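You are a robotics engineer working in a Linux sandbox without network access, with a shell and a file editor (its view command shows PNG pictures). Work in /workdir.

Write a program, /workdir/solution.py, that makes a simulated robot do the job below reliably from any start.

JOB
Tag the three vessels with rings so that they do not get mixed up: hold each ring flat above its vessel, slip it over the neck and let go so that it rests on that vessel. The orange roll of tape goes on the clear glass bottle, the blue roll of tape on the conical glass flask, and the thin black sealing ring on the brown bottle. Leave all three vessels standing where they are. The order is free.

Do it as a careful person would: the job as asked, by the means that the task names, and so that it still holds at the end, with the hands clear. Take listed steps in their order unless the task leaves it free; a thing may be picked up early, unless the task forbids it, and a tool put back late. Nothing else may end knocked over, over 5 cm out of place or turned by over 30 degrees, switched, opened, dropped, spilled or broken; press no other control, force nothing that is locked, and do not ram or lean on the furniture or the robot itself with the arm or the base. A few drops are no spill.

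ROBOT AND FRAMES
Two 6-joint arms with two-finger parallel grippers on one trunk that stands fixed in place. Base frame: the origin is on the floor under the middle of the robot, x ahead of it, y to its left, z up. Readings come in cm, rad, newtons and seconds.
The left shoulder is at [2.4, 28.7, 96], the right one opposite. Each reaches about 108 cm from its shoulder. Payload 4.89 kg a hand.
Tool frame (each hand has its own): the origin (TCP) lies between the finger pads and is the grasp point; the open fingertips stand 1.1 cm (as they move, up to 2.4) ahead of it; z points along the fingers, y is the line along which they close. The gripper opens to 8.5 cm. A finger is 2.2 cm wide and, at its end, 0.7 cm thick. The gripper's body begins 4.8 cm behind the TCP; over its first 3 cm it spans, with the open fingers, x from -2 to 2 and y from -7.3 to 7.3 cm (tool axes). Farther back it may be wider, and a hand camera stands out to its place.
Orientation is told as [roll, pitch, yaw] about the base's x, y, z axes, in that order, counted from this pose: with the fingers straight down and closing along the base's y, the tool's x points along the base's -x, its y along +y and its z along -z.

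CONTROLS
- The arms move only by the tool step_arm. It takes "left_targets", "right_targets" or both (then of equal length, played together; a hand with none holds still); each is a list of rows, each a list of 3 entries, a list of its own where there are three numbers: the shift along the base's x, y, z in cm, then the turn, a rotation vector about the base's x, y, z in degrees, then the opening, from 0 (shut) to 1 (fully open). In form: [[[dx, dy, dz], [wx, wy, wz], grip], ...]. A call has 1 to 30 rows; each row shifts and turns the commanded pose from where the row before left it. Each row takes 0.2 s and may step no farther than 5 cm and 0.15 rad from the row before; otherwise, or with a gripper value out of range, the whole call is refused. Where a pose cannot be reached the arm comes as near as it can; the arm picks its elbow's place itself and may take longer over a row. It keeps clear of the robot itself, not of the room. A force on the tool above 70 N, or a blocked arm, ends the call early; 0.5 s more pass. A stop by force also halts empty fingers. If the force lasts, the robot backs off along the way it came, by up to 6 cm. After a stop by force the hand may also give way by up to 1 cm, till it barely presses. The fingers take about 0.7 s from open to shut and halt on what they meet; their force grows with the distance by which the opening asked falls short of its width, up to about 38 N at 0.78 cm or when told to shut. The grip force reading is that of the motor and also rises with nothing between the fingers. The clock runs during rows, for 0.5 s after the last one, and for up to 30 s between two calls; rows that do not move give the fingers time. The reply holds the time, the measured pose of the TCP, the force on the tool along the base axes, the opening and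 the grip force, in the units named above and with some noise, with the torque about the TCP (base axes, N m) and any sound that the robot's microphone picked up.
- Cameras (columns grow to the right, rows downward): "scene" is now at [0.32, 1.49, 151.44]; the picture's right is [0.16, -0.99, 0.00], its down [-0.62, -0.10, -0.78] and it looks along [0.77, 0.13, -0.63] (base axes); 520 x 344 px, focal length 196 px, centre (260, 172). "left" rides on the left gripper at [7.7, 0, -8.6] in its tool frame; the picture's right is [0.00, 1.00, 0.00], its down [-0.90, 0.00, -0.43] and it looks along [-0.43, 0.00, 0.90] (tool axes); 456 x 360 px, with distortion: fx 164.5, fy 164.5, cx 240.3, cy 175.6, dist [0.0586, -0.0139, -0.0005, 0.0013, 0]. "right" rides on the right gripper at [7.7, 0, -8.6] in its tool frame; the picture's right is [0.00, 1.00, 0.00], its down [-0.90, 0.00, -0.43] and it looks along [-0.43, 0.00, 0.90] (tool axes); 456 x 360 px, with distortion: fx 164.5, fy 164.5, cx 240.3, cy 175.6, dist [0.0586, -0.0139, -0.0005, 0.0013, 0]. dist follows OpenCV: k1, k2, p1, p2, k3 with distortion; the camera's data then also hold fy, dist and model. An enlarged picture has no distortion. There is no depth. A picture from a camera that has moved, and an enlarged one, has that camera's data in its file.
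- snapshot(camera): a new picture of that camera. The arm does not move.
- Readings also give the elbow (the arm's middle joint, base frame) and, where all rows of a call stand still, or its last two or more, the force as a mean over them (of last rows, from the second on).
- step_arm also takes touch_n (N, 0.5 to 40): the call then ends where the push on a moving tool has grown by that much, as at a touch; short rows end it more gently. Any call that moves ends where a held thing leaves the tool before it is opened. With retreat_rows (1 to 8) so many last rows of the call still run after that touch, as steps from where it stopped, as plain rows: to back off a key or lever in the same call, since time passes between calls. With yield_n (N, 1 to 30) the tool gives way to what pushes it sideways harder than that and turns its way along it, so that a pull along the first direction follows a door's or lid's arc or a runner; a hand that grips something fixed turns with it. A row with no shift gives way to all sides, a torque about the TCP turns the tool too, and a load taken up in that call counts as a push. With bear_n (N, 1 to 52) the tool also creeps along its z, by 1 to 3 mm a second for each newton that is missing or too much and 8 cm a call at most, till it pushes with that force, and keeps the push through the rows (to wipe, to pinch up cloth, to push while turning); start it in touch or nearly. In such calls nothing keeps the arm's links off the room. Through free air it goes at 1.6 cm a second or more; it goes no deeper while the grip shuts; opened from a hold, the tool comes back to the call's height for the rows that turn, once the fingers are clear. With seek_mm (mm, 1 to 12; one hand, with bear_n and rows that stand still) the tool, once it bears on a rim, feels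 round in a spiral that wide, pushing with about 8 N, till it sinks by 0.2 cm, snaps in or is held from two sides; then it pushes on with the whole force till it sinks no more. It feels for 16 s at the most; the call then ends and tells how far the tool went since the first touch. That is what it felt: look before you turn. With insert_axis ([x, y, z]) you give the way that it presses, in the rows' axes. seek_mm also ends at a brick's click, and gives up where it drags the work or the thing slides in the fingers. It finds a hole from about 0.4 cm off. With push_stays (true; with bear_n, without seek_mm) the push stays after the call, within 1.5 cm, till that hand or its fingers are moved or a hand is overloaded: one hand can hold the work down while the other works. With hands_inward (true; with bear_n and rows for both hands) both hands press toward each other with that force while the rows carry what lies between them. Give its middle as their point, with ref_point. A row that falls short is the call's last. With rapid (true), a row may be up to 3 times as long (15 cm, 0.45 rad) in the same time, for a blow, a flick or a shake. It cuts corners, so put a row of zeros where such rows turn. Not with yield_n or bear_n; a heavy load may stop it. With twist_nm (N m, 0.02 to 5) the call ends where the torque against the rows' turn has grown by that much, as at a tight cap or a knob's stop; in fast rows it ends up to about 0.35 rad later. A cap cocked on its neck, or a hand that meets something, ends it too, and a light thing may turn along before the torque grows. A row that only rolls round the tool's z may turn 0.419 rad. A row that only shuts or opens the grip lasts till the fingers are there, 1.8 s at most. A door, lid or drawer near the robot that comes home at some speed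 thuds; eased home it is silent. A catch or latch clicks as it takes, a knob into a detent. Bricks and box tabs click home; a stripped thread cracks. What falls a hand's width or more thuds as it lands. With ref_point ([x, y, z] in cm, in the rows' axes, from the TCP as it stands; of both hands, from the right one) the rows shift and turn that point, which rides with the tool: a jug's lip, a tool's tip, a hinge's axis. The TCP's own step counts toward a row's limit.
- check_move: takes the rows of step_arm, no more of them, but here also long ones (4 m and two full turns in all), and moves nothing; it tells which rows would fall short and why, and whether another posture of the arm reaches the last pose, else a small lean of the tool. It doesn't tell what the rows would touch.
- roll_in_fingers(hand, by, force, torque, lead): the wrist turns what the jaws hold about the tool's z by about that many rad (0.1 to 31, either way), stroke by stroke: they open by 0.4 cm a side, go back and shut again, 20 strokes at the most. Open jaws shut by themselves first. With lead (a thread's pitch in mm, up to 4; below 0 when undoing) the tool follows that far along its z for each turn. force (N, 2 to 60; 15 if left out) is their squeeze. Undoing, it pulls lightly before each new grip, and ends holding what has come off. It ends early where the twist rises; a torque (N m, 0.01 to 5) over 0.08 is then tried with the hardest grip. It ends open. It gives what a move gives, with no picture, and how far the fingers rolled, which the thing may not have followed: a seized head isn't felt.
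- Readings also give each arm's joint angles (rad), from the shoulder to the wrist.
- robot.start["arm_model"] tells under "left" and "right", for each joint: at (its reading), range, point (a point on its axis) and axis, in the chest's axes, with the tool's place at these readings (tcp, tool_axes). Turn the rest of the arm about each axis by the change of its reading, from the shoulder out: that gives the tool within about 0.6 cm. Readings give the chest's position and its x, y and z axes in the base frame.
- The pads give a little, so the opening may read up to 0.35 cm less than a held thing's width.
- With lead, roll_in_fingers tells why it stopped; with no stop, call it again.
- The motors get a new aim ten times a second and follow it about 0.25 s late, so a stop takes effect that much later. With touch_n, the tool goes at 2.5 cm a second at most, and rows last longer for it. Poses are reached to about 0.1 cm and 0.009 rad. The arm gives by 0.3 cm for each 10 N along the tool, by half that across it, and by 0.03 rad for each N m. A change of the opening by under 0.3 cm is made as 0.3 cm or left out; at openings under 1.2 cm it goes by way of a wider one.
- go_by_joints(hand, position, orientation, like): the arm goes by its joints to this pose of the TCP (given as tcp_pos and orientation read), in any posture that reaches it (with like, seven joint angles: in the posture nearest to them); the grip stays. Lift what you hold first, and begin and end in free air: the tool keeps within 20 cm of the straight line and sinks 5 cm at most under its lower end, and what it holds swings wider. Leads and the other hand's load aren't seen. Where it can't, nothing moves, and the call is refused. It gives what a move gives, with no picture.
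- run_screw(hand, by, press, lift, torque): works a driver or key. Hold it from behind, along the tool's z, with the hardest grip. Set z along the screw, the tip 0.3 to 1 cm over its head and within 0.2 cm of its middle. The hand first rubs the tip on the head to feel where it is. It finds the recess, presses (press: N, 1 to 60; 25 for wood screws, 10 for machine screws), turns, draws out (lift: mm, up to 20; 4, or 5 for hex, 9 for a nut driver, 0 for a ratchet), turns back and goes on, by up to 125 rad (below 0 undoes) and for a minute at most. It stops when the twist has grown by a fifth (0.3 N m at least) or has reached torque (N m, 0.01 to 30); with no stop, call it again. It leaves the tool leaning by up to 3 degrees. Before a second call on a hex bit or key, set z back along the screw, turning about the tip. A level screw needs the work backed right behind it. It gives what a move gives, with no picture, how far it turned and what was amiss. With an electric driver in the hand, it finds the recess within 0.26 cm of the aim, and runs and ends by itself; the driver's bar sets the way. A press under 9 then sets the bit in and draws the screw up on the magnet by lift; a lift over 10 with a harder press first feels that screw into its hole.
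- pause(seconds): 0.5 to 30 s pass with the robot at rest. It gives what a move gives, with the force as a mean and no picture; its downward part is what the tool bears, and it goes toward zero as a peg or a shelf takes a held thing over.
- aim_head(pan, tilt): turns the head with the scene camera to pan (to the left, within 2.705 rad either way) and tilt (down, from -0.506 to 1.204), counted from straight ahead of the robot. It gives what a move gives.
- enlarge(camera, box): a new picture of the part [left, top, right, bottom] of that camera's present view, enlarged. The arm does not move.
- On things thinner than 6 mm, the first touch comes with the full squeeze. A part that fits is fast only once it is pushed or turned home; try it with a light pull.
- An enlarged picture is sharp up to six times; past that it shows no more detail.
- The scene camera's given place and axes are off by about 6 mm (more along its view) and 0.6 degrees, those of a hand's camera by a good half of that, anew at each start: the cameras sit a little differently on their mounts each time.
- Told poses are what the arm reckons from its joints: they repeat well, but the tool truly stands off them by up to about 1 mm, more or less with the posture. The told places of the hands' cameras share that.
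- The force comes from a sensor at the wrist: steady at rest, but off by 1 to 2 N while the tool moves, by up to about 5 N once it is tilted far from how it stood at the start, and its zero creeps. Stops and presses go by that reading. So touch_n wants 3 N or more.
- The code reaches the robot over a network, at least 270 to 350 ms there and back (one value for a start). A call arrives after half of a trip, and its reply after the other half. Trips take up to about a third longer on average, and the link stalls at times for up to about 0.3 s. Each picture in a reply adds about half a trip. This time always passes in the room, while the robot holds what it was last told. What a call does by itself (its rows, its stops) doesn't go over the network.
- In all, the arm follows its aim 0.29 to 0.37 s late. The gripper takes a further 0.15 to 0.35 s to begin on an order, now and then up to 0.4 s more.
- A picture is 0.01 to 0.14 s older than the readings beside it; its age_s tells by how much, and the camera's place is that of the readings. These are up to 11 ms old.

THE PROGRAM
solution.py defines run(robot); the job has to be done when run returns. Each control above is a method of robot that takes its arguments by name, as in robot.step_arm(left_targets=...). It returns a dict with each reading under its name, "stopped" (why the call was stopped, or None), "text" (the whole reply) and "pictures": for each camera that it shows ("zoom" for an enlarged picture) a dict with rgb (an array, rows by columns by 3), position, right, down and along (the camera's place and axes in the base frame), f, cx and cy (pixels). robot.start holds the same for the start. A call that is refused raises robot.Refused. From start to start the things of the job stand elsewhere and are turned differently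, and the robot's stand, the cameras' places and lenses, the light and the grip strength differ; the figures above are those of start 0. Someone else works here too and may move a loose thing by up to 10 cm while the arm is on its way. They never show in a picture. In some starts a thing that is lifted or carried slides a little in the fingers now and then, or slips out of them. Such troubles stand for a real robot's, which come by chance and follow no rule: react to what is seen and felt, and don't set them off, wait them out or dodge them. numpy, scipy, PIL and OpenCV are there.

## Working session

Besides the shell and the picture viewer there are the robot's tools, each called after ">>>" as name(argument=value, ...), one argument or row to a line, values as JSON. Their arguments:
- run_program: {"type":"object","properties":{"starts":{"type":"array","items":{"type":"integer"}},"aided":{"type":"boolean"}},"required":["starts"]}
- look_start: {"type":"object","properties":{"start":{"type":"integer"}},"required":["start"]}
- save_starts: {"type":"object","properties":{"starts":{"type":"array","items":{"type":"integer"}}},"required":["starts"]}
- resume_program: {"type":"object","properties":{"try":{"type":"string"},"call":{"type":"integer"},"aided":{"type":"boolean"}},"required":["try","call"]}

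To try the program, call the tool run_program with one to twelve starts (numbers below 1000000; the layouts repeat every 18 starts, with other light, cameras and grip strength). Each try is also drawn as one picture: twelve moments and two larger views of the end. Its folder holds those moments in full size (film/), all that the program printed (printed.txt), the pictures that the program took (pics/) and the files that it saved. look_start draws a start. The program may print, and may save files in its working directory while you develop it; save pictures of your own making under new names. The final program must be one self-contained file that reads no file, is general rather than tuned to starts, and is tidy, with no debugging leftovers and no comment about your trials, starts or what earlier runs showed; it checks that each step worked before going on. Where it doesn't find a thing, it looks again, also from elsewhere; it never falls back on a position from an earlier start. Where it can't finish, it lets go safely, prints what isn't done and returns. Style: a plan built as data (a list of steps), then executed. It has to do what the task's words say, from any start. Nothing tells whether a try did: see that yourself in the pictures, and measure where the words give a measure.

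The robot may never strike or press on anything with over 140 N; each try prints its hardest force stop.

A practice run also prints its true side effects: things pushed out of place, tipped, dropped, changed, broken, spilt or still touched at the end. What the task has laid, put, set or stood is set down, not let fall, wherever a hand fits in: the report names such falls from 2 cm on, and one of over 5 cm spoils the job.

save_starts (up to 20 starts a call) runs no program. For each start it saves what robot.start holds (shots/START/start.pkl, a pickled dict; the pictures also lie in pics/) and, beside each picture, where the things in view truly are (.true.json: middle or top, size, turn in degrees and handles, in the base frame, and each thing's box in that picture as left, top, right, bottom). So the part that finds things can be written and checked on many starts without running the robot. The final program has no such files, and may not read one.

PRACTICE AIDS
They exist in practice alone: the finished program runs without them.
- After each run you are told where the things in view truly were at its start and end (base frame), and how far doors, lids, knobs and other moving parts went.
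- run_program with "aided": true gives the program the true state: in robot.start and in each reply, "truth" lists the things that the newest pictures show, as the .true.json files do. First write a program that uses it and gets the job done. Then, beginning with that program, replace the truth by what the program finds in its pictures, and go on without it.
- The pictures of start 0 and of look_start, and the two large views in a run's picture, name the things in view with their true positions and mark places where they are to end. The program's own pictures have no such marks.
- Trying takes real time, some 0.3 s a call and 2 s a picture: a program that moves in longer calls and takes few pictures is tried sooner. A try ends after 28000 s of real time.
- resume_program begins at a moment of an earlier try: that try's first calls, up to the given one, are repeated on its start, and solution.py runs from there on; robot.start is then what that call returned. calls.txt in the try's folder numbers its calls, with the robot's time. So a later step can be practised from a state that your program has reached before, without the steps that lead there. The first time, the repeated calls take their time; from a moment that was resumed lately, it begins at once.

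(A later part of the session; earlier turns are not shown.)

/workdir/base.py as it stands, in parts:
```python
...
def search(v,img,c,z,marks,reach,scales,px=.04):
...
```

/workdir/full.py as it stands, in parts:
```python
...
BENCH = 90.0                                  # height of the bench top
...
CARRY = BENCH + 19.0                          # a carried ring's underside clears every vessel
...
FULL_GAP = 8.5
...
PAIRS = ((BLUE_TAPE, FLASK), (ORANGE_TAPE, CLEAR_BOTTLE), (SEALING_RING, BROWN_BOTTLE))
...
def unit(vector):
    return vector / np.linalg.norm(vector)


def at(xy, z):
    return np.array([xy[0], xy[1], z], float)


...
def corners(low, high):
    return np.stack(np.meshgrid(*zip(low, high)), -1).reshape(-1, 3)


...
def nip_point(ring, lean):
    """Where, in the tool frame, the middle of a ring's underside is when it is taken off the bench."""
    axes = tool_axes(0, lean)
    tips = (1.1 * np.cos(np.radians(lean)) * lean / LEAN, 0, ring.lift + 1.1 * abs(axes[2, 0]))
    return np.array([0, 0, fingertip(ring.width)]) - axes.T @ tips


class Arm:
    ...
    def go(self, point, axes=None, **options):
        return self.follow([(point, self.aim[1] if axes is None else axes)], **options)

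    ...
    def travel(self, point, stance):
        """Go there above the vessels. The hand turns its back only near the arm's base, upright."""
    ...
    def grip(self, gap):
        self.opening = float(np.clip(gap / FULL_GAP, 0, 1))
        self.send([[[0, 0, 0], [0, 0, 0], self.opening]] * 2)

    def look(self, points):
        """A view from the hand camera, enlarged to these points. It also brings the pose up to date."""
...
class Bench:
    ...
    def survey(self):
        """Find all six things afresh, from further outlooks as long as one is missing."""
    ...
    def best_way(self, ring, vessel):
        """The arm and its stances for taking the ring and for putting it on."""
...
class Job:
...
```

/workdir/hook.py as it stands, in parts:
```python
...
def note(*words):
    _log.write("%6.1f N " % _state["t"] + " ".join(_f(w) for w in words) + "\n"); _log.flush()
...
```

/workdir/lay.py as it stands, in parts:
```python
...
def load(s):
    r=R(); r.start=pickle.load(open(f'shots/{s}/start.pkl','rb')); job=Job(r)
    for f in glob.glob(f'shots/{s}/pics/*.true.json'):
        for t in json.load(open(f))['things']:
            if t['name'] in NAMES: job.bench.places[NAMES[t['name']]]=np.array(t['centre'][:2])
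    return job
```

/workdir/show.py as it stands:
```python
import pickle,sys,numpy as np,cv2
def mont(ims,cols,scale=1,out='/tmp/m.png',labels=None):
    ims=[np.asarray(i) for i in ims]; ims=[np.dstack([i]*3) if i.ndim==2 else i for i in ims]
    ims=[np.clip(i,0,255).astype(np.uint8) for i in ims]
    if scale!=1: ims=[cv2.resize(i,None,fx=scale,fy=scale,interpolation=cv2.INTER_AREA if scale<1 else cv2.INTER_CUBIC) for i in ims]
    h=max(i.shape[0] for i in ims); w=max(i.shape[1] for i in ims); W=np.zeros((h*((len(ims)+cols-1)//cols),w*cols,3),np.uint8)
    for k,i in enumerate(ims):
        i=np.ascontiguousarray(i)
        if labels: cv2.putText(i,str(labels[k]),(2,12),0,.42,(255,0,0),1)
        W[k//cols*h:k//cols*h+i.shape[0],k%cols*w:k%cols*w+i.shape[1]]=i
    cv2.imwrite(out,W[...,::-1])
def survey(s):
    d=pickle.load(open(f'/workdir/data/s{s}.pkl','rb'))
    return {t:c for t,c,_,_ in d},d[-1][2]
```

>>> run_program(
  starts=[36,37,38,39,40,41,44,51],
  aided=true,
)

```text
start 36: the program ran to its end; ended at 260 s after 148 calls; force stops 0; side effects: none; picture: runs/019_start36/film.png
truly, at the start (base frame, cm): polyimide tape middle [60.8, 6.4, 90.9], turned 167.0 degrees; di water bottle middle [69.8, -19.9, 98.4], turned -178.0 degrees; blue cleanroom tape middle [65.3, 28.5, 90.9], turned 145.0 degrees; conical flask middle [73.3, -7.6, 97.2], turned 30.0 degrees; vacuum centring ring middle [71.0, -28.6, 90.3], turned 78.0 degrees; anisole bottle middle [72.1, 13.6, 97.2], turned -93.0 degrees; run sheet of lot A middle [71.0, -42.0, 90.0], its own corners [[59.6, -36.2, 90.0], [61.6, -50.8, 90.0], [82.4, -47.9, 90.1], [80.4, -33.2, 90.0]], 100% lying open
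truly, at the end (base frame, cm): polyimide tape middle [69.8, -19.9, 104.2], turned 139.0 degrees; di water bottle middle [69.8, -19.9, 98.4], turned -178.0 degrees; blue cleanroom tape middle [73.5, -7.7, 100.8], turned 105.0 degrees; conical flask middle [73.5, -7.7, 97.2], turned 30.0 degrees; vacuum centring ring middle [72.1, 13.6, 102.0], turned 67.0 degrees; anisole bottle middle [72.1, 13.6, 97.2], turned -93.0 degrees
truly, parts that move: bonder logbook cover turns from 0 (shut) to 175 (open) degrees: -0 at the start, -0 to -0 on the way, -0 at the end; wire bonder bond lever turns from 0 (shut) to 50 (open) degrees: -0 at the start, -0 to -0 on the way, -0 at the end; microscope objective turret turns from 0 (shut) to 240 (open) degrees: 0 at the start, 0 to 0 on the way, 0 at the end
Setback with the blue tape: it is no longer where it was.

start 37: the program ran to its end; ended at 253 s after 125 calls; force stops 0; side effects: none; picture: runs/019_start37/film.png
truly, at the start (base frame, cm): polyimide tape middle [58.1, -4.3, 90.9], turned -164.0 degrees; di water bottle middle [76.5, -31.6, 98.4], turned -18.0 degrees; blue cleanroom tape middle [59.4, 27.2, 90.9], turned 132.0 degrees; conical flask middle [82.0, -4.5, 97.2], turned -155.0 degrees; vacuum centring ring middle [78.5, -17.8, 90.3], turned -163.0 degrees; anisole bottle middle [76.7, 15.6, 97.2], turned -63.0 degrees
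truly, at the end (base frame, cm): polyimide tape middle [76.4, -31.6, 104.2], turned 167.0 degrees; di water bottle middle [76.5, -31.6, 98.4], turned -18.0 degrees; blue cleanroom tape middle [81.9, -4.4, 100.8], turned 105.0 degrees; conical flask middle [81.9, -4.4, 97.2], turned -150.0 degrees; vacuum centring ring middle [76.7, 15.5, 102.0], turned -119.0 degrees; anisole bottle middle [76.7, 15.6, 97.2], turned -63.0 degrees
truly, parts that move: bonder logbook cover turns from 0 (shut) to 175 (open) degrees: -0 at the start, -0 to -0 on the way, -0 at the end; wire bonder bond lever turns from 0 (shut) to 50 (open) degrees: -0 at the start, -0 to -0 on the way, -0 at the end; wire bonder clamp turns from 0 (shut) to 60 (open) degrees: 0 at the start, 0 to 0 on the way, 0 at the end; microscope objective turret turns from 0 (shut) to 240 (open) degrees: 0 at the start, 0 to 0 on the way, 0 at the end

start 38: the program ran to its end; ended at 311 s after 152 calls; force stops 0; side effects: none; picture: runs/019_start38/film.png
truly, at the start (base frame, cm): polyimide tape middle [62.4, -6.4, 90.9], turned -145.0 degrees; di water bottle middle [80.4, -32.6, 98.4], turned 27.0 degrees; blue cleanroom tape middle [65.1, 12.6, 90.9], turned 159.0 degrees; conical flask middle [77.5, 6.6, 97.2], turned -164.0 degrees; vacuum centring ring middle [61.1, -16.4, 90.3], turned -40.0 degrees; anisole bottle middle [63.1, 27.4, 97.2], turned 5.0 degrees
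truly, at the end (base frame, cm): polyimide tape middle [80.3, -32.6, 104.2], turned -171.0 degrees; di water bottle middle [80.4, -32.6, 98.4], turned 27.0 degrees; blue cleanroom tape middle [77.6, 6.7, 100.8], turned 168.0 degrees; conical flask middle [77.6, 6.7, 97.2], turned -162.0 degrees; vacuum centring ring middle [63.1, 27.5, 102.0], turned -25.0 degrees; anisole bottle middle [63.1, 27.4, 97.2], turned 5.0 degrees
truly, parts that move: bonder logbook cover turns from 0 (shut) to 175 (open) degrees: -0 at the start, -0 to -0 on the way, -0 at the end; wire bonder bond lever turns from 0 (shut) to 50 (open) degrees: -0 at the start, -0 to -0 on the way, -0 at the end; microscope objective turret turns from 0 (shut) to 240 (open) degrees: 0 at the start, 0 to 0 on the way, 0 at the end; wire bonder clamp turns from 0 (shut) to 60 (open) degrees: 0 at the start, 0 to 0 on the way, 0 at the end
Setback with the blue tape: it is not in the fingers.

start 39: the program ran to its end; ended at 465 s after 250 calls; force stops 0; side effects: tape n27 tipped; seal n2 tipped; tape n27 was dropped, not set down; picture: runs/019_start39/film.png
truly, at the start (base frame, cm): polyimide tape middle [62.9, 10.2, 90.9], turned 108.0 degrees; di water bottle middle [73.8, -12.2, 98.4], turned -58.0 degrees; blue cleanroom tape middle [62.9, 20.3, 90.9], turned -174.0 degrees; conical flask middle [75.5, 1.7, 97.2], turned -117.0 degrees; vacuum centring ring middle [69.2, -31.7, 90.3], turned -104.0 degrees; anisole bottle middle [72.5, 23.9, 97.2], turned 104.0 degrees
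truly, at the end (base frame, cm): polyimide tape middle [73.6, -12.1, 104.2], turned 69.0 degrees; di water bottle middle [73.8, -12.2, 98.4], turned -58.0 degrees; blue cleanroom tape middle [61.8, 16.7, 93.1], turned 149.0 degrees; conical flask middle [75.5, 1.7, 97.2], turned -117.0 degrees; vacuum centring ring middle [72.3, 24.1, 102.0], turned -150.0 degrees; anisole bottle middle [72.4, 24.1, 97.2], turned 104.0 degrees
truly, parts that move: bonder logbook cover turns from 0 (shut) to 175 (open) degrees: -0 at the start, -0 to -0 on the way, -0 at the end; wire bonder bond lever turns from 0 (shut) to 50 (open) degrees: -0 at the start, -0 to -0 on the way, -0 at the end; wire bonder clamp turns from 0 (shut) to 60 (open) degrees: 0 at the start, 0 to 0 on the way, 0 at the end
Setback with the blue tape: it is not in the fingers.
Setback with the sealing ring: it is not in the fingers.
Setback with the blue tape: it is not in the fingers.
Not done: the blue tape is not on the conical flask.

start 40: the program ran to its end; ended at 371 s after 174 calls; force stops 0; side effects: none; picture: runs/019_start40/film.png
truly, at the start (base frame, cm): polyimide tape middle [59.8, -4.5, 90.9], turned -71.0 degrees; di water bottle middle [76.2, -26.3, 98.4], turned -5.0 degrees; blue cleanroom tape middle [80.2, 22.2, 90.9], turned 141.0 degrees; conical flask middle [63.0, -21.4, 97.2], turned 3.0 degrees; vacuum centring ring middle [68.1, 4.2, 90.3], turned -89.0 degrees; anisole bottle middle [76.9, 6.2, 97.2], turned 11.0 degrees; run sheet of lot A middle [71.0, -42.0, 90.0], its own corners [[59.6, -36.2, 90.0], [61.6, -50.8, 90.0], [82.4, -47.9, 90.1], [80.4, -33.2, 90.0]], 100% lying open
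truly, at the end (base frame, cm): polyimide tape middle [76.2, -26.3, 104.2], turned -81.0 degrees; di water bottle middle [76.2, -26.3, 98.4], turned -5.0 degrees; blue cleanroom tape middle [63.0, -21.3, 100.8], turned 97.0 degrees; conical flask middle [63.0, -21.3, 97.2], turned 8.0 degrees; vacuum centring ring middle [76.9, 6.3, 102.0], turned -100.0 degrees; anisole bottle middle [76.9, 6.2, 97.2], turned 11.0 degrees
truly, parts that move: bonder logbook cover turns from 0 (shut) to 175 (open) degrees: -0 at the start, -0 to -0 on the way, -0 at the end; wire bonder bond lever turns from 0 (shut) to 50 (open) degrees: -0 at the start, -0 to -0 on the way, -0 at the end; wire bonder clamp turns from 0 (shut) to 60 (open) degrees: 0 at the start, 0 to 0 on the way, 0 at the end; microscope objective turret turns from 0 (shut) to 240 (open) degrees: 0 at the start, 0 to 0 on the way, 0 at the end
Setback with the blue tape: it is not in the fingers.
Setback with the blue tape: it is not in the fingers.

start 41: the program ran to its end; ended at 263 s after 130 calls; force stops 0; side effects: none; picture: runs/019_start41/film.png
truly, at the start (base frame, cm): polyimide tape middle [64.5, -8.8, 90.9], turned -17.0 degrees; di water bottle middle [80.5, -23.9, 98.4], turned -85.0 degrees; blue cleanroom tape middle [61.6, 2.6, 90.9], turned 106.0 degrees; conical flask middle [81.7, -9.5, 97.2], turned 3.0 degrees; vacuum centring ring middle [59.4, -23.9, 90.3], turned -168.0 degrees; anisole bottle middle [79.7, 7.7, 97.2], turned 50.0 degrees
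truly, at the end (base frame, cm): polyimide tape middle [80.5, -23.8, 104.2], turned -30.0 degrees; di water bottle middle [80.5, -23.9, 98.4], turned -85.0 degrees; blue cleanroom tape middle [81.9, -9.6, 100.9], turned 105.0 degrees; conical flask middle [81.9, -9.6, 97.2], turned 14.0 degrees; vacuum centring ring middle [79.6, 7.8, 102.0], turned -159.0 degrees; anisole bottle middle [79.7, 7.7, 97.2], turned 50.0 degrees
truly, parts that move: bonder logbook cover turns from 0 (shut) to 175 (open) degrees: -0 at the start, -0 to -0 on the way, -0 at the end; microscope objective turret turns from 0 (shut) to 240 (open) degrees: 0 at the start, 0 to 0 on the way, 0 at the end; wire bonder bond lever turns from 0 (shut) to 50 (open) degrees: -0 at the start, -0 to -0 on the way, -0 at the end; wire bonder clamp turns from 0 (shut) to 60 (open) degrees: 0 at the start, 0 to 0 on the way, 0 at the end

start 44: the program ran to its end; ended at 310 s after 179 calls; force stops 0; side effects: none; picture: runs/019_start44/film.png
truly, at the start (base frame, cm): polyimide tape middle [58.8, -1.5, 90.9], turned 100.0 degrees; di water bottle middle [75.8, -31.4, 98.4], turned -169.0 degrees; blue cleanroom tape middle [66.5, 24.2, 90.9], turned -175.0 degrees; conical flask middle [72.0, -11.5, 97.2], turned 160.0 degrees; vacuum centring ring middle [61.7, -15.3, 90.3], turned -168.0 degrees; anisole bottle middle [61.4, 12.4, 97.2], turned -106.0 degrees; bonder logbook cover middle [72.9, 40.7, 91.0], turned to -0.0 degrees (shut 0.0, open 175.0); bonder logbook middle [73.0, 41.1, 90.5], turned -100.0 degrees
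truly, at the end (base frame, cm): polyimide tape middle [75.9, -31.3, 104.2], turned 70.0 degrees; di water bottle middle [75.8, -31.4, 98.4], turned -169.0 degrees; blue cleanroom tape middle [71.9, -11.3, 105.1], turned 156.0 degrees; conical flask middle [71.8, -11.2, 97.2], turned 168.0 degrees; vacuum centring ring middle [61.4, 12.5, 102.0], turned -158.0 degrees; anisole bottle middle [61.4, 12.4, 97.2], turned -106.0 degrees
truly, parts that move: bonder logbook cover turns from 0 (shut) to 175 (open) degrees: -0 at the start, -0 to -0 on the way, -0 at the end; wire bonder bond lever turns from 0 (shut) to 50 (open) degrees: -0 at the start, -0 to -0 on the way, -0 at the end; microscope objective turret turns from 0 (shut) to 240 (open) degrees: 0 at the start, 0 to 0 on the way, 0 at the end

start 51: the program ran to its end; ended at 346 s after 171 calls; force stops 0; side effects: none; picture: runs/019_start51/film.png
truly, at the start (base frame, cm): polyimide tape middle [60.1, 10.5, 90.9], turned 95.0 degrees; di water bottle middle [65.9, -22.5, 98.4], turned -68.0 degrees; blue cleanroom tape middle [78.5, 22.7, 90.9], turned 158.0 degrees; conical flask middle [75.7, -4.0, 97.2], turned 58.0 degrees; vacuum centring ring middle [75.3, -15.7, 90.3], turned -82.0 degrees; anisole bottle middle [79.7, 11.9, 97.2], turned -52.0 degrees
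truly, at the end (base frame, cm): polyimide tape middle [65.9, -22.5, 104.2], turned 64.0 degrees; di water bottle middle [65.9, -22.5, 98.4], turned -68.0 degrees; blue cleanroom tape middle [75.9, -4.0, 100.8], turned 139.0 degrees; conical flask middle [75.9, -4.0, 97.2], turned 63.0 degrees; vacuum centring ring middle [79.7, 11.9, 102.0], turned -70.0 degrees; anisole bottle middle [79.7, 11.9, 97.2], turned -52.0 degrees
truly, parts that move: wire bonder bond lever turns from 0 (shut) to 50 (open) degrees: -0 at the start, -0 to -0 on the way, -0 at the end; bonder logbook cover turns from 0 (shut) to 175 (open) degrees: -0 at the start, -0 to -0 on the way, -0 at the end; wire bonder clamp turns from 0 (shut) to 60 (open) degrees: 0 at the start, 0 to 0 on the way, 0 at the end
Setback with the blue tape: it is no longer where it was.
```

```bash
cd /workdir && cat > ev.py <<'E'
import sys,re
# print the lines before each setback
n=int(sys.argv[1])
for d in sys.argv[2:]:
    L=open(d+'/log.txt').read().split('\n')
    for i,l in enumerate(L):
        if 'SETBACK' in l:
            print('---',d)
            for k in L[max(0,i-n):i+3]:
                if re.search(r'enlarge\s*$',k): continue
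                print(k[:250].replace('step_arm ',''))
E
python3 ev.py 9 runs/019_start38 runs/019_start39 runs/019_start40 runs/019_start36 runs/019_start51
```

```text
--- runs/019_start38
  40.2 N near blue tape [65.22 12.65] 0.90 [-0.10 -0.25]
  43.8 C17 l2 [64.93, 12.6, 94.86] [0.005, 0.698, -2.792] F[0.3, 1.7, 2.4] g8.51   
  43.8 N near blue tape [65.17 12.75] 0.89 [-0.05 0.10]
  47.2 C19 l10 [64.92, 12.68, 92.39] [0.005, 0.698, -2.792] F[0.4, 1.7, 2.9] g8.51   
  47.2 N near blue tape [65.22 12.65] 0.88 [0.05 -0.10]
  50.2 C21 l2 [64.92, 12.68, 92.4] [0.005, 0.698, -2.792] F[0.6, 1.9, 3.1] g6.76 | blu 65.1 12.7 91 160 0  
  52.4 C22 l10 [64.91, 12.66, 105.72] [0.004, 0.696, -2.794] F[0.1, 1.4, 1.1] g4.14 | blu 64.6 13.2 90.9 160 0 STOP stopped in row 8 (left hand): the held thing left the tool; the commanded pose is now the measured one 
  52.4 N SETBACK blue tape it is not in the fingers
  55.0 C23 l2 [64.92, 12.67, 105.73] [0.002, 0.693, -2.794] F[0.0, 1.4, 1.8] g8.51   
  56.9 C24 l5 [64.93, 12.67, 112.39] [0.002, 0.693, -2.794] F[0.1, 1.7, 1.6] g8.51   
--- runs/019_start39
  38.8 N near blue tape [62.91 20.38] 0.92 [0.05 0.50]
  42.5 C17 l2 [62.82, 20.09, 94.9] [0.002, 0.702, -1.906] F[-1.9, -0.7, -1.7] g8.51   
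  42.5 N near blue tape [63.01 20.33] 0.91 [0.10 -0.05]
  46.1 C19 l10 [62.91, 20.07, 92.39] [0.002, 0.702, -1.906] F[-2.2, -0.6, -1.6] g8.51   
  46.1 N near blue tape [62.91 20.38] 0.90 [-0.10 0.05]
  49.3 C21 l2 [62.9, 20.07, 92.4] [0.002, 0.702, -1.906] F[-2.3, -0.5, -1.0] g6.35 | blu 63 20.3 91 -174 0  
  51.1 C22 l10 [62.93, 20.05, 100.95] [0.004, 0.7, -1.906] F[-2.0, -0.9, -1.9] g2.20 | blu 63 20.1 90.9 -176 0 STOP stopped in row 5 (left hand): the held thing left the tool; the commanded pose is now the measured one 
  51.1 N SETBACK blue tape it is not in the fingers
  53.4 C23 l2 [62.89, 20.05, 100.95] [0.002, 0.7, -1.907] F[-2.2, -0.9, -1.9] g8.51   
  56.0 C24 l8 [62.92, 20.02, 112.35] [0.004, 0.7, -1.907] F[-2.2, -0.7, -1.6] g8.51   
--- runs/019_start39
 181.8 N top [75.35 21.09] [1.14 -1.13]
 184.0 C90 r3 [75.17, 20.74, 108.03] [0.002, 0.705, -2.15] F[-0.7, 0.1, -0.3] g5.20 | seal 75.3 20.9 105.8 -71 0  
 184.0 N gauge [-1.37 -0.08 2.27] [0.00 0.00]
 184.0 N share 0.58 1.04
 184.0 N top [74.59 20.28] [-0.75 -0.81]
 185.8 C92 r1 [74.46, 19.88, 107.99] [0.002, 0.705, -2.15] F[-0.6, 0.1, -0.6] g5.20 | seal 74.6 20.1 105.7 -71 0  
 188.2 C93 r7 [74.45, 19.83, 106.11] [0.0, 0.707, -2.152] F[-0.1, -1.0, 1.5] g5.20 | seal 74.6 20.1 103.9 -71 0  
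 191.6 C94 r12 [74.45, 19.87, 103.44] [0.0, 0.705, -2.152] F[-0.6, -0.1, 0.0] g2.72 | seal 81 19.2 90.5 -177 178; brn 72.4 24.2 97.2 104 0 STOP stopped in row 12 (right hand): the held thing left the tool; the commanded pose is now the measu
 191.6 N SETBACK sealing ring it is not in the fingers
 193.8 C95 r2 [74.48, 19.84, 103.52] [0.002, 0.707, -2.15] F[-1.2, -0.1, -0.4] g8.51   
 196.2 C96 r7 [74.48, 19.82, 112.67] [0.002, 0.705, -2.152] F[-0.5, 0.2, -0.6] g8.48   
--- runs/019_start39
 222.2 N near blue tape [63.11 19.97] 0.87 [0.05 0.05]
 225.3 C110 l2 [62.86, 20.14, 94.97] [-0.009, 0.703, 2.668] F[-0.2, -2.5, 0.0] g8.51   
 225.3 N near blue tape [63.06 20.07] 0.86 [-0.05 0.10]
 228.9 C112 l10 [62.85, 20.23, 92.47] [-0.007, 0.702, 2.668] F[-0.1, -2.5, -0.4] g8.51   
 228.9 N near blue tape [63.11 19.97] 0.85 [0.05 -0.10]
 232.2 C114 l2 [62.85, 20.24, 92.48] [-0.009, 0.703, 2.668] F[-0.1, -2.5, 0.0] g6.55   
 235.0 C115 l10 [62.88, 20.26, 111.03] [-0.009, 0.703, 2.668] F[0.1, -2.4, -0.3] g3.67  STOP stopped in row 10 (left hand): the held thing left the tool; the commanded pose is now the measured one 
 235.0 N SETBACK blue tape it is not in the fingers
 237.4 C116 l2 [62.88, 20.26, 111.04] [-0.009, 0.702, 2.668] F[-0.3, -2.3, -0.4] g8.51   
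 238.6 C117 l1 [62.85, 20.23, 112.37] [-0.009, 0.702, 2.668] F[-0.8, -2.4, -0.6] g8.51   
--- runs/019_start40
  41.5 N near blue tape [80.32 22.38] 0.92 [0.05 0.20]
  45.1 C17 l2 [80.05, 22.2, 94.83] [0.0, 0.695, -2.744] F[0.4, 0.3, -1.8] g8.52   
  45.1 N near blue tape [80.27 22.33] 0.92 [-0.05 -0.05]
  48.6 C19 l10 [79.97, 22.2, 92.34] [-0.002, 0.695, -2.744] F[0.5, 0.0, -1.9] g8.52   
  48.6 N near blue tape [80.32 22.38] 0.90 [0.05 0.05]
  51.7 C21 l2 [79.96, 22.2, 92.37] [0.0, 0.695, -2.744] F[0.5, 0.0, -1.6] g6.48 | blu 80.2 22.3 91 141 0  
  54.3 C22 l10 [79.93, 22.21, 109.52] [-0.002, 0.693, -2.744] F[0.1, -0.1, -1.7] g2.92 | blu 79.5 24 90.9 136 0 STOP stopped in row 10 (left hand): the held thing left the tool; the commanded pose is now the measured one 
  54.3 N SETBACK blue tape it is not in the fingers
  56.4 C23 l2 [79.95, 22.21, 109.52] [0.0, 0.695, -2.744] F[0.6, 0.2, -1.4] g8.52   
  57.8 C24 l2 [79.94, 22.22, 112.36] [0.0, 0.695, -2.744] F[0.7, 0.2, -1.9] g8.52   
--- runs/019_start40
 243.6 N near blue tape [79.58 24.20] 0.93 [0.05 0.05]
 246.7 C114 l2 [79.3, 24.17, 94.77] [-0.003, 0.699, -2.573] F[0.5, 0.5, -1.3] g8.48   
 246.7 N near blue tape [79.53 24.15] 0.92 [-0.05 -0.05]
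 250.1 C116 l10 [79.34, 24.08, 92.35] [-0.003, 0.699, -2.573] F[1.3, 0.6, -1.4] g8.48   
 250.1 N near blue tape [79.58 24.20] 0.91 [0.05 0.05]
 253.1 C118 l2 [79.34, 24.08, 92.37] [-0.003, 0.699, -2.573] F[0.6, 0.6, -1.4] g6.56 | blu 79.4 24.1 91 137 0  
 255.0 C119 l10 [79.31, 24.07, 102.88] [-0.002, 0.698, -2.573] F[1.1, 0.6, -1.9] g3.44 | blu 80.3 23.8 90.9 138 0 STOP stopped in row 6 (left hand): the held thing left the tool; the commanded pose is now the measured one 
 255.0 N SETBACK blue tape it is not in the fingers
 257.5 C120 l2 [79.31, 24.07, 102.88] [-0.002, 0.698, -2.573] F[0.7, 0.4, -1.5] g8.52   
 259.9 C121 l7 [79.34, 24.06, 112.41] [-0.002, 0.698, -2.573] F[0.9, 0.3, -1.9] g8.52   
--- runs/019_start36
  12.5 N way 2.76 left (325.00 40.00) (325.00 40.00)
  24.9 C11 l12 [64.52, 28.48, 111.39] [0.002, 0.693, 2.698] F[0.3, 0.3, 0.2] g8.53   
  24.9 N near blue tape [65.07 28.39] 0.89 [0.25 -0.05]
  31.6 C13 l4 [64.72, 28.5, 98.37] [0.002, 0.695, 2.698] F[0.5, -0.2, 0.4] g8.53 | blu 65.2 31.5 90.9 145 0  
  31.6 C14 enlarge | blu 65.1 34.7 91 145 0  
  31.6 N shift [0.28 -0.10 0.34] 0.53
  31.6 C15 enlarge | blu 65 36.4 90.9 145 0  
  31.6 N near blue tape [65.87 27.39] -0.00 [0.80 -1.00]
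  31.6 N SETBACK blue tape it is no longer where it was
  33.9 C16 l2 [64.72, 28.5, 98.38] [0.002, 0.695, 2.698] F[0.2, -0.1, 0.2] g8.53   
  36.8 C17 l10 [64.78, 28.52, 112.39] [0.002, 0.693, 2.698] F[0.2, 0.2, -0.3] g8.53   
--- runs/019_start51
  24.3 N near blue tape [78.66 22.97] 0.90 [0.55 0.40]
  31.2 C13 l4 [78.39, 23.15, 98.45] [-0.007, 0.696, 2.576] F[-1.2, -0.1, -1.1] g8.52   
  31.2 N shift [0.34 0.22 -0.12] 0.66
  31.2 N near blue tape [78.71 22.57] 0.89 [0.05 -0.40]
  34.7 C16 l2 [78.46, 22.76, 94.97] [-0.007, 0.698, 2.576] F[-1.0, 0.1, -0.8] g8.52 | blu 79.1 28.6 90.9 156 0  
  34.7 N near blue tape [79.26 23.27] 0.14 [0.55 0.70]
  34.7 N SETBACK blue tape it is no longer where it was
  36.5 C18 l2 [78.45, 22.76, 94.97] [-0.007, 0.696, 2.576] F[-0.9, 0.1, -1.0] g8.52   
  39.8 C19 l12 [78.43, 22.76, 112.49] [-0.007, 0.696, 2.576] F[-0.8, 0.0, -2.1] g8.52   
```

```bash
cd /workdir && grep -v "enlarge *$" runs/019_start44/log.txt | sed -n '26,125p' | cut -c1-175 | sed 's/step_arm //; s/STOP stopped in row/STOP/'
```

```text
  45.6 C21 l10 [66.33, 24.38, 111.33] [0.0, 0.693, 2.629] F[-1.9, 1.3, -3.6] g6.67 | blu 66.5 24.3 109.9 -175 0  
  48.8 C22 l11 [71.5, -10.9, 111.95] [-0.003, 0.698, 2.122] F[-1.1, 1.4, -3.3] g6.57 | blu 71.6 -11.1 110.5 152 0  
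  50.0 C23 l1 [71.51, -10.85, 111.95] [-0.003, 0.698, 2.122] F[-1.1, 1.2, -3.6] g6.57 | blu 71.6 -11 110.5 152 0  
  50.0 N gauge [-1.42 0.02 2.30] [0.39 0.23]
  50.0 N share 1.00 0.98
  50.0 N top [72.12 -11.54] [0.43 -0.47]
  52.1 C25 l3 [71.95, -11.21, 109.23] [-0.014, 0.701, 2.117] F[-1.3, 1.3, -4.3] g6.57 | blu 72.1 -11.4 107.8 152 1  
  52.1 N gauge [-1.42 0.02 2.29] [-0.17 0.19]
  52.1 N share 1.00 0.98
  52.1 N top [72.12 -11.57] [-0.01 -0.03]
  54.0 C27 l2 [71.93, -11.22, 108.02] [-0.014, 0.701, 2.117] F[-0.7, 0.7, -3.1] g6.57 | blu 72.1 -11.4 106.5 152 1  
  54.0 N gauge [-1.41 0.02 2.28] [-0.21 0.27]
  54.0 N share 1.00 0.98
  54.0 N top [72.14 -11.56] [0.02 0.01]
  55.8 C29 l1 [71.63, -11.44, 108.01] [-0.014, 0.701, 2.117] F[-1.1, 1.1, -3.5] g6.57 | blu 71.8 -11.6 106.5 152 1  
  59.3 C30 l14 [71.66, -11.44, 106.91] [-0.014, 0.703, 2.117] F[-1.4, 0.7, -2.5] g6.57 | blu 71.8 -11.6 105.4 152 1 STOP 13 (left hand): the force on t
  59.3 N RIM -0.25
  61.1 C31 l4 [71.67, -11.44, 107.69] [-0.014, 0.701, 2.117] F[-1.8, 1.1, -3.7] g6.57 | blu 71.8 -11.6 106.2 152 1  
  62.3 C32 l1 [71.92, -11.17, 107.72] [-0.014, 0.702, 1.997] F[-1.7, 0.8, -4.1] g6.57 | blu 72 -11.4 106.2 145 1  
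  62.3 C33 enlarge | blu 72 -11.4 106.3 145 1  
  62.3 N gauge [-1.42 0.02 2.28] [-0.25 0.04]
  62.3 N share 1.00 0.98
  62.3 N top [72.10 -11.59] [-0.04 -0.03]
  64.3 C34 pause   
  68.3 C35 l15 [71.66, -11.33, 106.83] [-0.192, 0.686, 1.885] F[-2.0, 0.0, -3.5] g6.51 | blu 72 -11.4 105.4 145 8; fla 72 -11.4 97.3 160 1  
  70.0 C36 l4 [71.79, -11.31, 106.66] [-0.178, 0.695, 1.964] F[-0.4, -0.5, 3.6] g6.51 | blu 72.1 -11.4 105.2 149 8; fla 72.2 -11.4 97.3 162 1  
  70.0 N roll -0.23
  71.8 C37 l4 [71.91, -11.23, 106.73] [-0.15, 0.696, 2.051] F[-0.1, -0.2, 2.1] g6.51 | blu 72.1 -11.3 105.3 153 7; fla 72.3 -11.3 97.3 165 1  
  71.8 N roll -0.17
  73.7 C38 l4 [71.98, -11.18, 106.75] [-0.12, 0.693, 2.138] F[0.3, 0.2, 0.2] g6.51 | blu 72.2 -11.3 105.3 157 6; fla 72.3 -11.2 97.3 169 0  
  73.7 N roll -0.15
  75.5 C39 l4 [72.05, -11.16, 106.74] [-0.096, 0.691, 2.222] F[-0.5, 1.2, 1.9] g6.51 | blu 72.2 -11.2 105.3 160 5; fla 72.3 -11.2 97.2 172 0  
  75.5 N roll -0.17
  76.7 C40 l1 [71.83, -11.28, 106.86] [-0.012, 0.701, 2.241] F[0.4, 0.5, 2.6] g6.51 | blu 72 -11.4 105.4 158 5; fla 72 -11.3 97.3 169 0  
  78.6 C41 l7 [71.81, -11.34, 106.58] [-0.003, 0.698, 2.246] F[-1.1, 0.1, -2.3] g6.48 | blu 71.9 -11.4 105.1 157 11; fla 71.9 -11.3 97.3 168 0 STOP 5 (
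  78.6 N wiggle -0.33
  80.4 C42 l4 [71.89, -11.21, 106.57] [0.002, 0.7, 2.302] F[0.1, 1.8, 3.2] g6.48 | blu 72 -11.3 105.1 160 11; fla 72 -11.2 97.3 171 0  
  82.3 C43 l6 [71.85, -11.21, 106.53] [-0.004, 0.707, 2.302] F[0.0, 1.2, -1.5] g6.48 | fla 71.9 -11.2 97.3 171 0 STOP 5 (left hand): the force on the t
  82.3 N wiggle -0.38
  84.2 C44 l4 [71.81, -11.33, 106.54] [-0.002, 0.702, 2.252] F[-2.0, 0.1, 2.6] g6.48 | blu 71.9 -11.4 105.1 157 11; fla 71.9 -11.3 97.3 168 0  
  86.2 C45 l5 [71.82, -11.35, 106.5] [-0.007, 0.707, 2.25] F[-2.4, 1.7, -1.8] g6.45 | blu 71.9 -11.4 105.1 156 11 STOP 5 (left hand): the force on the 
  86.2 N wiggle -0.41
  88.0 C46 l4 [71.82, -11.25, 106.48] [-0.003, 0.703, 2.295] F[-0.2, 1.0, 2.4] g6.45 | blu 71.9 -11.3 105.1 159 11; fla 71.8 -11.2 97.2 170 0  
  90.0 C47 l5 [71.82, -11.26, 106.45] [-0.009, 0.71, 2.297] F[1.0, -0.7, 12.1] g6.39 | blu 71.9 -11.3 105.1 158 11; fla 71.8 -11.2 97.2 169 0  
  90.0 N TRIAL (conical flask) PASS 0 -0.46
  91.5 C48 l19 [71.81, -11.25, 106.38] [-0.011, 0.71, 2.299] F[-1.8, 0.2, -2.5] g6.35 | fla 71.8 -11.2 97.3 169 0 STOP 3 (left hand): the force on the 
  91.5 N lowered 4.07
  93.3 C49 l4 [71.83, -11.24, 106.36] [0.004, 0.701, 2.372] F[-0.2, 1.2, 4.3] g6.35 | blu 71.9 -11.3 105.1 161 11; fla 71.8 -11.2 97.2 172 0  
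  94.9 C50 l21 [71.84, -11.25, 106.34] [0.001, 0.705, 2.374] F[-1.0, 0.1, -2.2] g6.35 | fla 71.8 -11.2 97.3 172 0 STOP 4 (left hand): the force on the 
  94.9 N lowered 4.03
  96.7 C51 l4 [71.77, -11.29, 106.33] [-0.002, 0.698, 2.306] F[-1.2, 1.8, 2.2] g6.35 | blu 71.8 -11.4 105.1 157 11; fla 71.7 -11.2 97.2 168 0  
  98.4 C52 l21 [71.77, -11.29, 106.33] [0.0, 0.702, 2.305] F[-0.9, 1.3, -1.9] g6.35 | fla 71.7 -11.2 97.3 168 0 STOP 4 (left hand): the force on the to
  98.4 N lowered 4.02
 100.3 C53 l4 [71.79, -11.27, 106.33] [-0.002, 0.7, 2.374] F[-1.0, -0.8, 3.2] g6.32 | blu 71.8 -11.4 105.1 161 11; fla 71.7 -11.2 97.3 172 0  
 102.1 C54 l21 [71.8, -11.27, 106.32] [-0.003, 0.702, 2.372] F[-1.2, -0.1, -2.3] g6.32 | blu 71.9 -11.4 105.1 161 11 STOP 5 (left hand): the force on t
 102.1 N lowered 4.01
 103.9 C55 l4 [71.8, -11.26, 106.32] [-0.002, 0.7, 2.304] F[-0.6, 0.6, 1.8] g6.32 | blu 71.9 -11.3 105.1 157 11; fla 71.7 -11.2 97.2 168 0  
 105.7 C56 l21 [71.79, -11.26, 106.31] [-0.002, 0.707, 2.304] F[-0.9, 0.2, -1.9] g6.32 | blu 71.8 -11.3 105.1 157 11 STOP 5 (left hand): the force on t
 105.7 N lowered 4.00
 107.5 C57 l4 [71.82, -11.24, 106.32] [-0.003, 0.7, 2.374] F[-0.3, 1.2, 2.2] g6.32 | blu 71.9 -11.3 105.1 161 11; fla 71.8 -11.2 97.2 172 0  
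 109.3 C58 l21 [71.87, -11.25, 106.31] [-0.002, 0.7, 2.376] F[-1.4, 0.9, -1.9] g6.32 | blu 71.9 -11.3 105.1 160 11; fla 71.8 -11.2 97.3 171 0 STOP 5 (l
 109.3 N lowered 4.00
 111.3 C59 l4 [71.87, -11.26, 106.3] [-0.005, 0.702, 2.304] F[-0.7, 2.2, 1.0] g6.32 | blu 71.9 -11.3 105.1 157 11; fla 71.8 -11.2 97.3 168 0  
 113.8 C60 l2 [71.86, -11.25, 106.3] [-0.007, 0.704, 2.304] F[-2.0, 1.0, -4.0] g8.53 | blu 71.9 -11.3 105.1 156 11; fla 71.8 -11.2 97.2 168 0  
 115.8 C61 l5 [71.78, -11.26, 112.33] [0.002, 0.696, 2.309] F[-1.9, 0.7, -3.7] g8.53   
 121.1 C62 l21 [44.57, 43.48, 142.31] [0.009, 0.799, 2.149] F[-0.6, 0.5, -4.4] g8.53   
 122.5 C63 aim_head   
 122.5 C64 snapshot   
 122.5 N found brown bottle [61.12 12.39] 0.67
 122.5 N found conical flask [71.83 -10.73] 0.65
 122.5 N found clear bottle [75.99 -31.16] 0.51
 122.5 N worn blue tape [73.76 -8.79] 0.31
 122.5 N found blue tape [57.59 0.83] 0.29
 122.5 N worn orange tape [76.60 -30.77] 0.04
 122.5 N found orange tape [58.58 -1.30] 0.82
 122.5 N worn sealing ring [61.72 12.00] 0.19
 122.5 N found sealing ring [61.65 -15.02] 0.77
 133.3 C71 l8 [51.86, 24.11, 136.39] [0.006, 0.621, 2.293] F[-1.6, 1.5, -1.9] g8.53   
 135.9 C72 r8 [51.92, -24.11, 136.39] [-0.002, 0.626, -2.295] F[0.4, 1.4, 0.6] g8.53   
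 137.3 C73 aim_head   
 137.3 C74 snapshot   
 137.3 N worn blue tape [73.04 -11.84] 0.44
 143.6 C81 l9 [44.56, 43.51, 142.31] [0.004, 0.801, 2.147] F[-1.9, 0.1, -3.9] g8.53   
 146.5 C82 r9 [44.7, -43.5, 142.31] [0.004, 0.805, -2.145] F[0.4, 1.7, 1.0] g8.53   
 146.5 N way 2.80 right (45.00 40.00) (45.00 40.00)
 150.8 C83 r16 [58.38, -1.56, 111.41] [-0.002, 0.694, -2.085] F[-0.2, 1.3, 1.0] g8.53   
 150.8 N near orange tape [58.53 -1.35] 0.92 [-0.05 -0.05]
 157.8 C85 r4 [58.42, -1.62, 98.41] [-0.002, 0.696, -2.085] F[0.5, 1.5, 1.0] g8.53   
 157.8 N shift [0.52 0.34 -0.04] 0.59
 157.8 N near orange tape [59.03 -1.30] 0.93 [0.50 0.05]
 161.4 C88 r2 [58.88, -1.56, 94.89] [-0.002, 0.696, -2.087] F[0.3, 1.1, 0.9] g8.53   
 161.4 N near orange tape [59.13 -1.35] 0.93 [0.10 -0.05]
 164.9 C90 r10 [59.04, -1.58, 92.35] [-0.002, 0.696, -2.087] F[0.4, 1.8, 0.8] g8.53   
 164.9 N near orange tape [59.03 -1.30] 0.93 [-0.10 0.05]
 168.1 C92 r2 [59.03, -1.58, 92.37] [-0.002, 0.696, -2.087] F[0.2, 2.0, 0.8] g6.76 | org 58.9 -1.6 91 99 0  
 171.1 C93 r10 [58.97, -1.59, 111.37] [-0.002, 0.696, -2.087] F[0.1, 1.4, -0.1] g6.76 | org 58.9 -1.5 109.9 99 0  
 174.1 C94 r10 [75.7, -31.39, 114.19] [-0.004, 0.695, -2.567] F[0.7, 1.6, 0.2] g6.76 | org 75.7 -31.3 112.7 72 0  
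 175.4 C95 r1 [75.74, -31.35, 114.19] [-0.002, 0.695, -2.567] F[0.1, 1.7, 0.0] g6.76   
 175.4 N gauge [-1.40 -0.05 1.96] [0.12 -1.01]
 175.4 N share 1.00 1.00
```

```bash
cd /workdir && cat > grips.py <<'E'
import sys,re
for d in sys.argv[1:]:
    L=open(d+'/log.txt').read().split('\n'); out=[]; prev=8.5; cur=None; ring=None
    for l in L:
        m=re.search(r'N near (\w+)',l)
        if m: ring=m[1][:3]
        m=re.search(r'step_arm (\w)\d+ .* g(\d\.\d+)',l)
        if m:
            g=float(m[2])
            if prev>8 and g<8: cur=[ring,m[1],g,g,None]; out.append(cur)
            if g<8 and g>4.5: cur[3]=g
            if 'left the tool' in l: cur[4]='DROP'
            prev=g
        m=re.search(r'N gauge (.*)',l)
        if m and cur[4] is None: cur[4]=m[1]
    print(d[-7:],' | '.join('%s %s %.2f>%.2f %s'%tuple(c) for c in out))
    print('    ',' '.join(re.findall(r'N shift (.*)','\n'.join(L))), re.findall(r'RIM (.*)','\n'.join(L)), re.findall(r'TRIAL \((\w+).*?\) (\w+)','\n'.join(L)))
E
python3 grips.py runs/019*; grep -E "N (found|top|share)" runs/019_start39/log.txt | sed -n '8,50p'; cat runs/019_start38/calls.txt | sed -n 20,24p | cut -c1-300
```

```text
start36 ora r 6.64>6.64 [-1.58 -0.02 2.21] [-0.06 -0.80] | sea r 5.12>5.12 [-1.38 -0.01 2.20] [0.00 0.00] | blu l 6.36>6.36 [-1.47 -0.02 2.27] [0.70 0.32]
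     [0.28 -0.10 0.34] 0.53 [0.18 -0.10 0.64] 0.62 ['-0.30', '-0.22'] [('clear', 'PASS'), ('conical', 'fail'), ('conical', 'PASS')]
start37 blu r 6.73>6.73 [-1.39 -0.01 2.00] [0.01 -0.44] | ora r 6.76>6.76 [-1.30 -0.01 2.10] [-0.10 -1.07] | sea l 5.87>5.87 [-1.18 -0.01 2.23] [0.00 0.00]
     [-0.16 0.14 -0.00] 0.69 [-0.26 0.36 -0.20] 0.70 ['-0.12', '-0.19'] [('conical', 'PASS'), ('clear', 'PASS')]
start38 blu l 6.76>6.76 DROP | ora r 6.35>6.27 [-1.43 0.01 2.20] [-0.21 -1.09] | sea l 5.21>5.17 [-1.49 0.02 2.34] [0.00 0.00] | blu l 6.76>6.76 [-1.47 0.00 2.13] [-0.20 0.24]
     [-0.18 0.10 -0.04] 0.57 [-0.08 0.08 0.64] 0.61 ['-0.14', '-0.17'] [('clear', 'PASS'), ('conical', 'PASS')]
start39 blu l 6.35>6.35 DROP | ora r 6.77>6.35 [-1.36 -0.03 2.23] [0.78 0.61] | sea r 5.20>5.20 DROP | blu l 6.55>6.55 DROP | sea l 5.17>5.11 None | sea l 5.11>5.11 [-1.54 -0.00 2.70] [0.00 0.00]
     [0.30 -0.00 0.56] 0.68 [0.34 0.14 -0.00] 0.59 ['-0.15'] [('clear', 'PASS')]
start40 blu l 6.48>6.48 DROP | ora r 6.72>6.48 [-1.62 -0.04 2.15] [0.99 -0.52] | sea l 5.24>5.12 [-1.57 0.02 2.14] [0.00 0.00] | blu l 6.56>6.56 DROP | blu l 6.48>6.44 [-1.55 -0.02 2.22] [-0.06 -0.65]
     [0.52 -0.12 -0.60] 0.73 [-0.10 0.30 -0.00] 0.62 ['-0.23', '-0.22'] [('clear', 'PASS'), ('conical', 'PASS')]
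start41 blu r 6.27>6.27 [-1.46 0.01 2.30] [-3.40 1.16] | ora r 6.31>6.31 [-1.41 -0.02 2.21] [0.29 -1.10] | sea l 5.21>5.13 [-1.51 0.00 2.45] [0.00 0.00]
     [-0.34 -0.00 0.32] 0.64 [0.30 -0.32 0.64] 0.71 ['-0.25', '-0.25'] [('conical', 'PASS'), ('clear', 'PASS')]
start44 blu l 6.67>6.32 [-1.42 0.02 2.30] [0.39 0.23] | ora r 6.76>6.67 [-1.40 -0.05 1.96] [0.12 -1.01] | sea r 5.27>5.27 [-1.82 0.11 1.70] [0.00 0.00]
     [0.38 -0.08 0.06] 0.67 [0.52 0.34 -0.04] 0.59 ['-0.25', '0.03'] [('conical', 'PASS'), ('clear', 'PASS')]
start51 ora r 6.40>6.40 [-1.35 0.02 2.16] [0.00 -0.83] | sea r 5.12>5.12 None | sea r 5.24>5.24 [-1.30 -0.04 2.28] [0.00 0.00] | blu l 6.53>6.53 [-1.65 0.04 2.16] [-0.23 0.12]
     [0.34 0.22 -0.12] 0.66 [0.46 -0.12 -0.02] 0.64 ['-0.16', '-0.16'] [('clear', 'PASS'), ('conical', 'PASS')]
  68.2 N found conical flask [75.40 1.31] 0.77
  68.2 N found clear bottle [74.38 -12.32] 0.57
  68.2 N found blue tape [62.96 19.79] 0.72
  68.2 N found orange tape [62.79 9.82] 0.84
  68.2 N found sealing ring [69.04 -31.93] 0.79
 106.3 N share 0.99 1.00
 106.3 N top [73.82 -11.96] [-0.56 0.36]
 108.5 N share 1.00 1.00
 108.5 N top [73.84 -11.94] [0.02 0.02]
 110.5 N share 1.00 1.00
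 110.5 N top [73.84 -11.94] [-0.00 0.01]
 119.4 N share 1.00 1.00
 119.4 N top [73.86 -11.96] [0.03 -0.03]
 142.9 N found brown bottle [72.64 23.67] 0.62
 142.9 N found conical flask [75.54 1.43] 0.73
 142.9 N found clear bottle [74.76 -11.74] 0.43
 142.9 N found blue tape [62.96 19.81] 0.73
 142.9 N found sealing ring [69.20 -31.84] 0.79
 179.4 N share 0.59 0.96
 179.4 N top [74.20 22.22] [1.56 -1.45]
 181.8 N share 0.63 1.04
 181.8 N top [75.35 21.09] [1.14 -1.13]
 184.0 N share 0.58 1.04
 184.0 N top [74.59 20.28] [-0.75 -0.81]
 203.0 N found brown bottle [72.69 23.68] 0.62
 203.0 N found conical flask [75.55 1.43] 0.71
 203.0 N found clear bottle [74.73 -11.73] 0.44
 203.0 N found blue tape [62.96 19.82] 0.73
 203.0 N found sealing ring [81.07 19.00] 0.71
 244.0 N found brown bottle [72.27 23.59] 0.63
 244.0 N found conical flask [75.54 1.42] 0.72
 244.0 N found clear bottle [74.74 -11.72] 0.43
 244.0 N found blue tape [62.08 17.46] 0.38
 244.0 N found sealing ring [81.08 19.00] 0.71
 258.6 N found blue tape [62.43 18.20] 0.35
 269.9 N found blue tape [62.08 17.43] 0.34
 329.1 N found brown bottle [72.34 23.60] 0.61
 329.1 N found conical flask [75.55 1.43] 0.70
 329.1 N found clear bottle [74.79 -11.72] 0.44
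 329.1 N found blue tape [62.07 17.46] 0.37
 329.1 N found sealing ring [81.21 13.61] 0.70
 344.5 N found blue tape [62.46 18.06] 0.35
 356.0 N found blue tape [62.07 17.26] 0.34
20 47.5 s enlarge
21 50.2 s step_arm
22 52.4 s step_arm
23 55.0 s step_arm
24 56.9 s step_arm
```

```bash
cd /workdir && python3 - <<'E'
import pickle,numpy as np,cv2
from show import mont
P=pickle.load(open('runs/019_start39/pics.pkl','rb'))
ims=[p[2]['rgb'] for p in P if 176<p[0]<190]
ims+=[p[2]['rgb'] for p in P if 45<p[0]<48]
Q=pickle.load(open('runs/019_start44/pics.pkl','rb'))
ims+=[p[2]['rgb'] for p in Q if 62<p[0]<63]
ims+=[p[2]['rgb'] for p in P if 240<p[0]<250 and p[1]=='left'][1:2]
mont(ims,3,.8)
E
```

```text
(no output)
```

View /tmp/m.png

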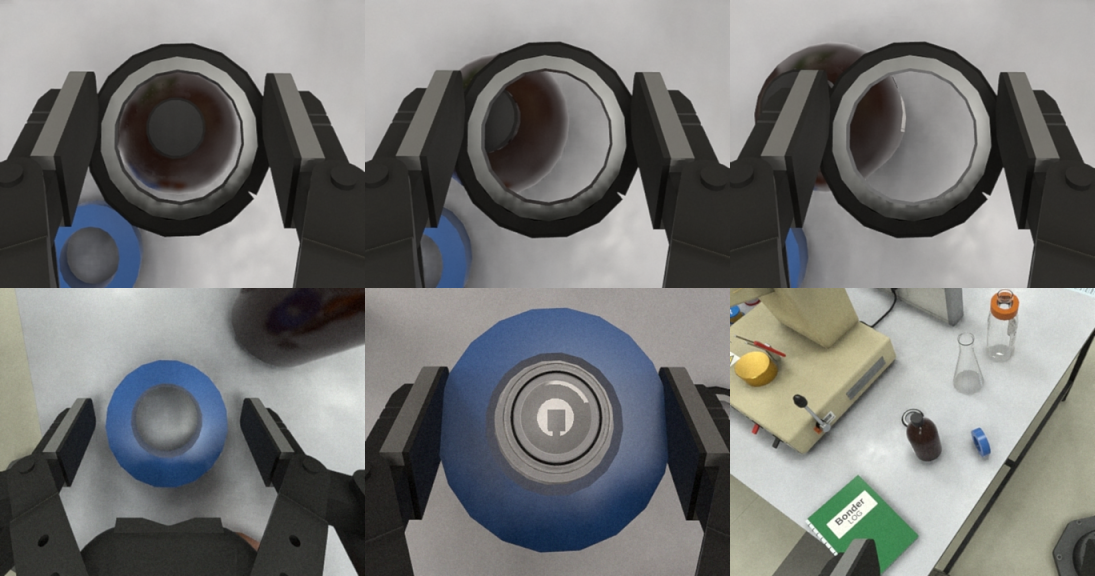

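```bash
cd /workdir && cat > e_lift.py <<'E'

def _run(robot):
    job=Job(robot); b=job.bench; b.survey(); ring,vessel=PAIRS[0]
    way=b.best_way(ring,vessel); arm=job.arm=way.arm; stance=way.start
    arm.nip=nip_point(ring,stance.lean); arm.travel(at(b.places[ring],CARRY),stance)
    ahead=unit(at(arm.aim[1][:,2],0))
    for k,(deep,gap) in enumerate([(.6,0),(.6,0),(0,0),(0,0),(0,6.3),(.6,6.3),(.3,0),(.9,0)]):
        arm.look(arm.tcp+corners((-1.5,-5.5,-1),(1.5,5.5,2))@arm.axes.T)
        T=_state["truth"]["blu"]
        if T[2]>91.2: note("ON EDGE",T); return
        place=np.array(T[:2])+deep*ahead[:2]
        arm.go(at(place,BENCH+4)); arm.go(at(place,BENCH),step=.5,touch_n=4); arm.grip(gap); tr=[]
        for z in (1,3,6,9,12,15,19,19):
            arm.go(at(place,BENCH+z),step=2); r=robot.pause(seconds=.5); T=_state["truth"]["blu"]
            tr.append("%d:g%.2f,f%.0f,dz%.1f,t%d"%(z,arm.gap,r[arm.side+"_grip_force"],T[2]-.95-arm.place()[2],T[4]))
            if arm.gap<5: tr.append(str(arm.stopped)[:60]); break
        note("LIFT",deep,gap," ".join(tr))
        if arm.gap>5: arm.go(at(place,BENCH+1)); arm.go(at(place,BENCH-.5),step=.2,touch_n=3)
        arm.grip(FULL_GAP); arm.go(at(place,BENCH+12))
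E
cat full.py hook.py e_lift.py > solution.py
```

```text
(no output)
```

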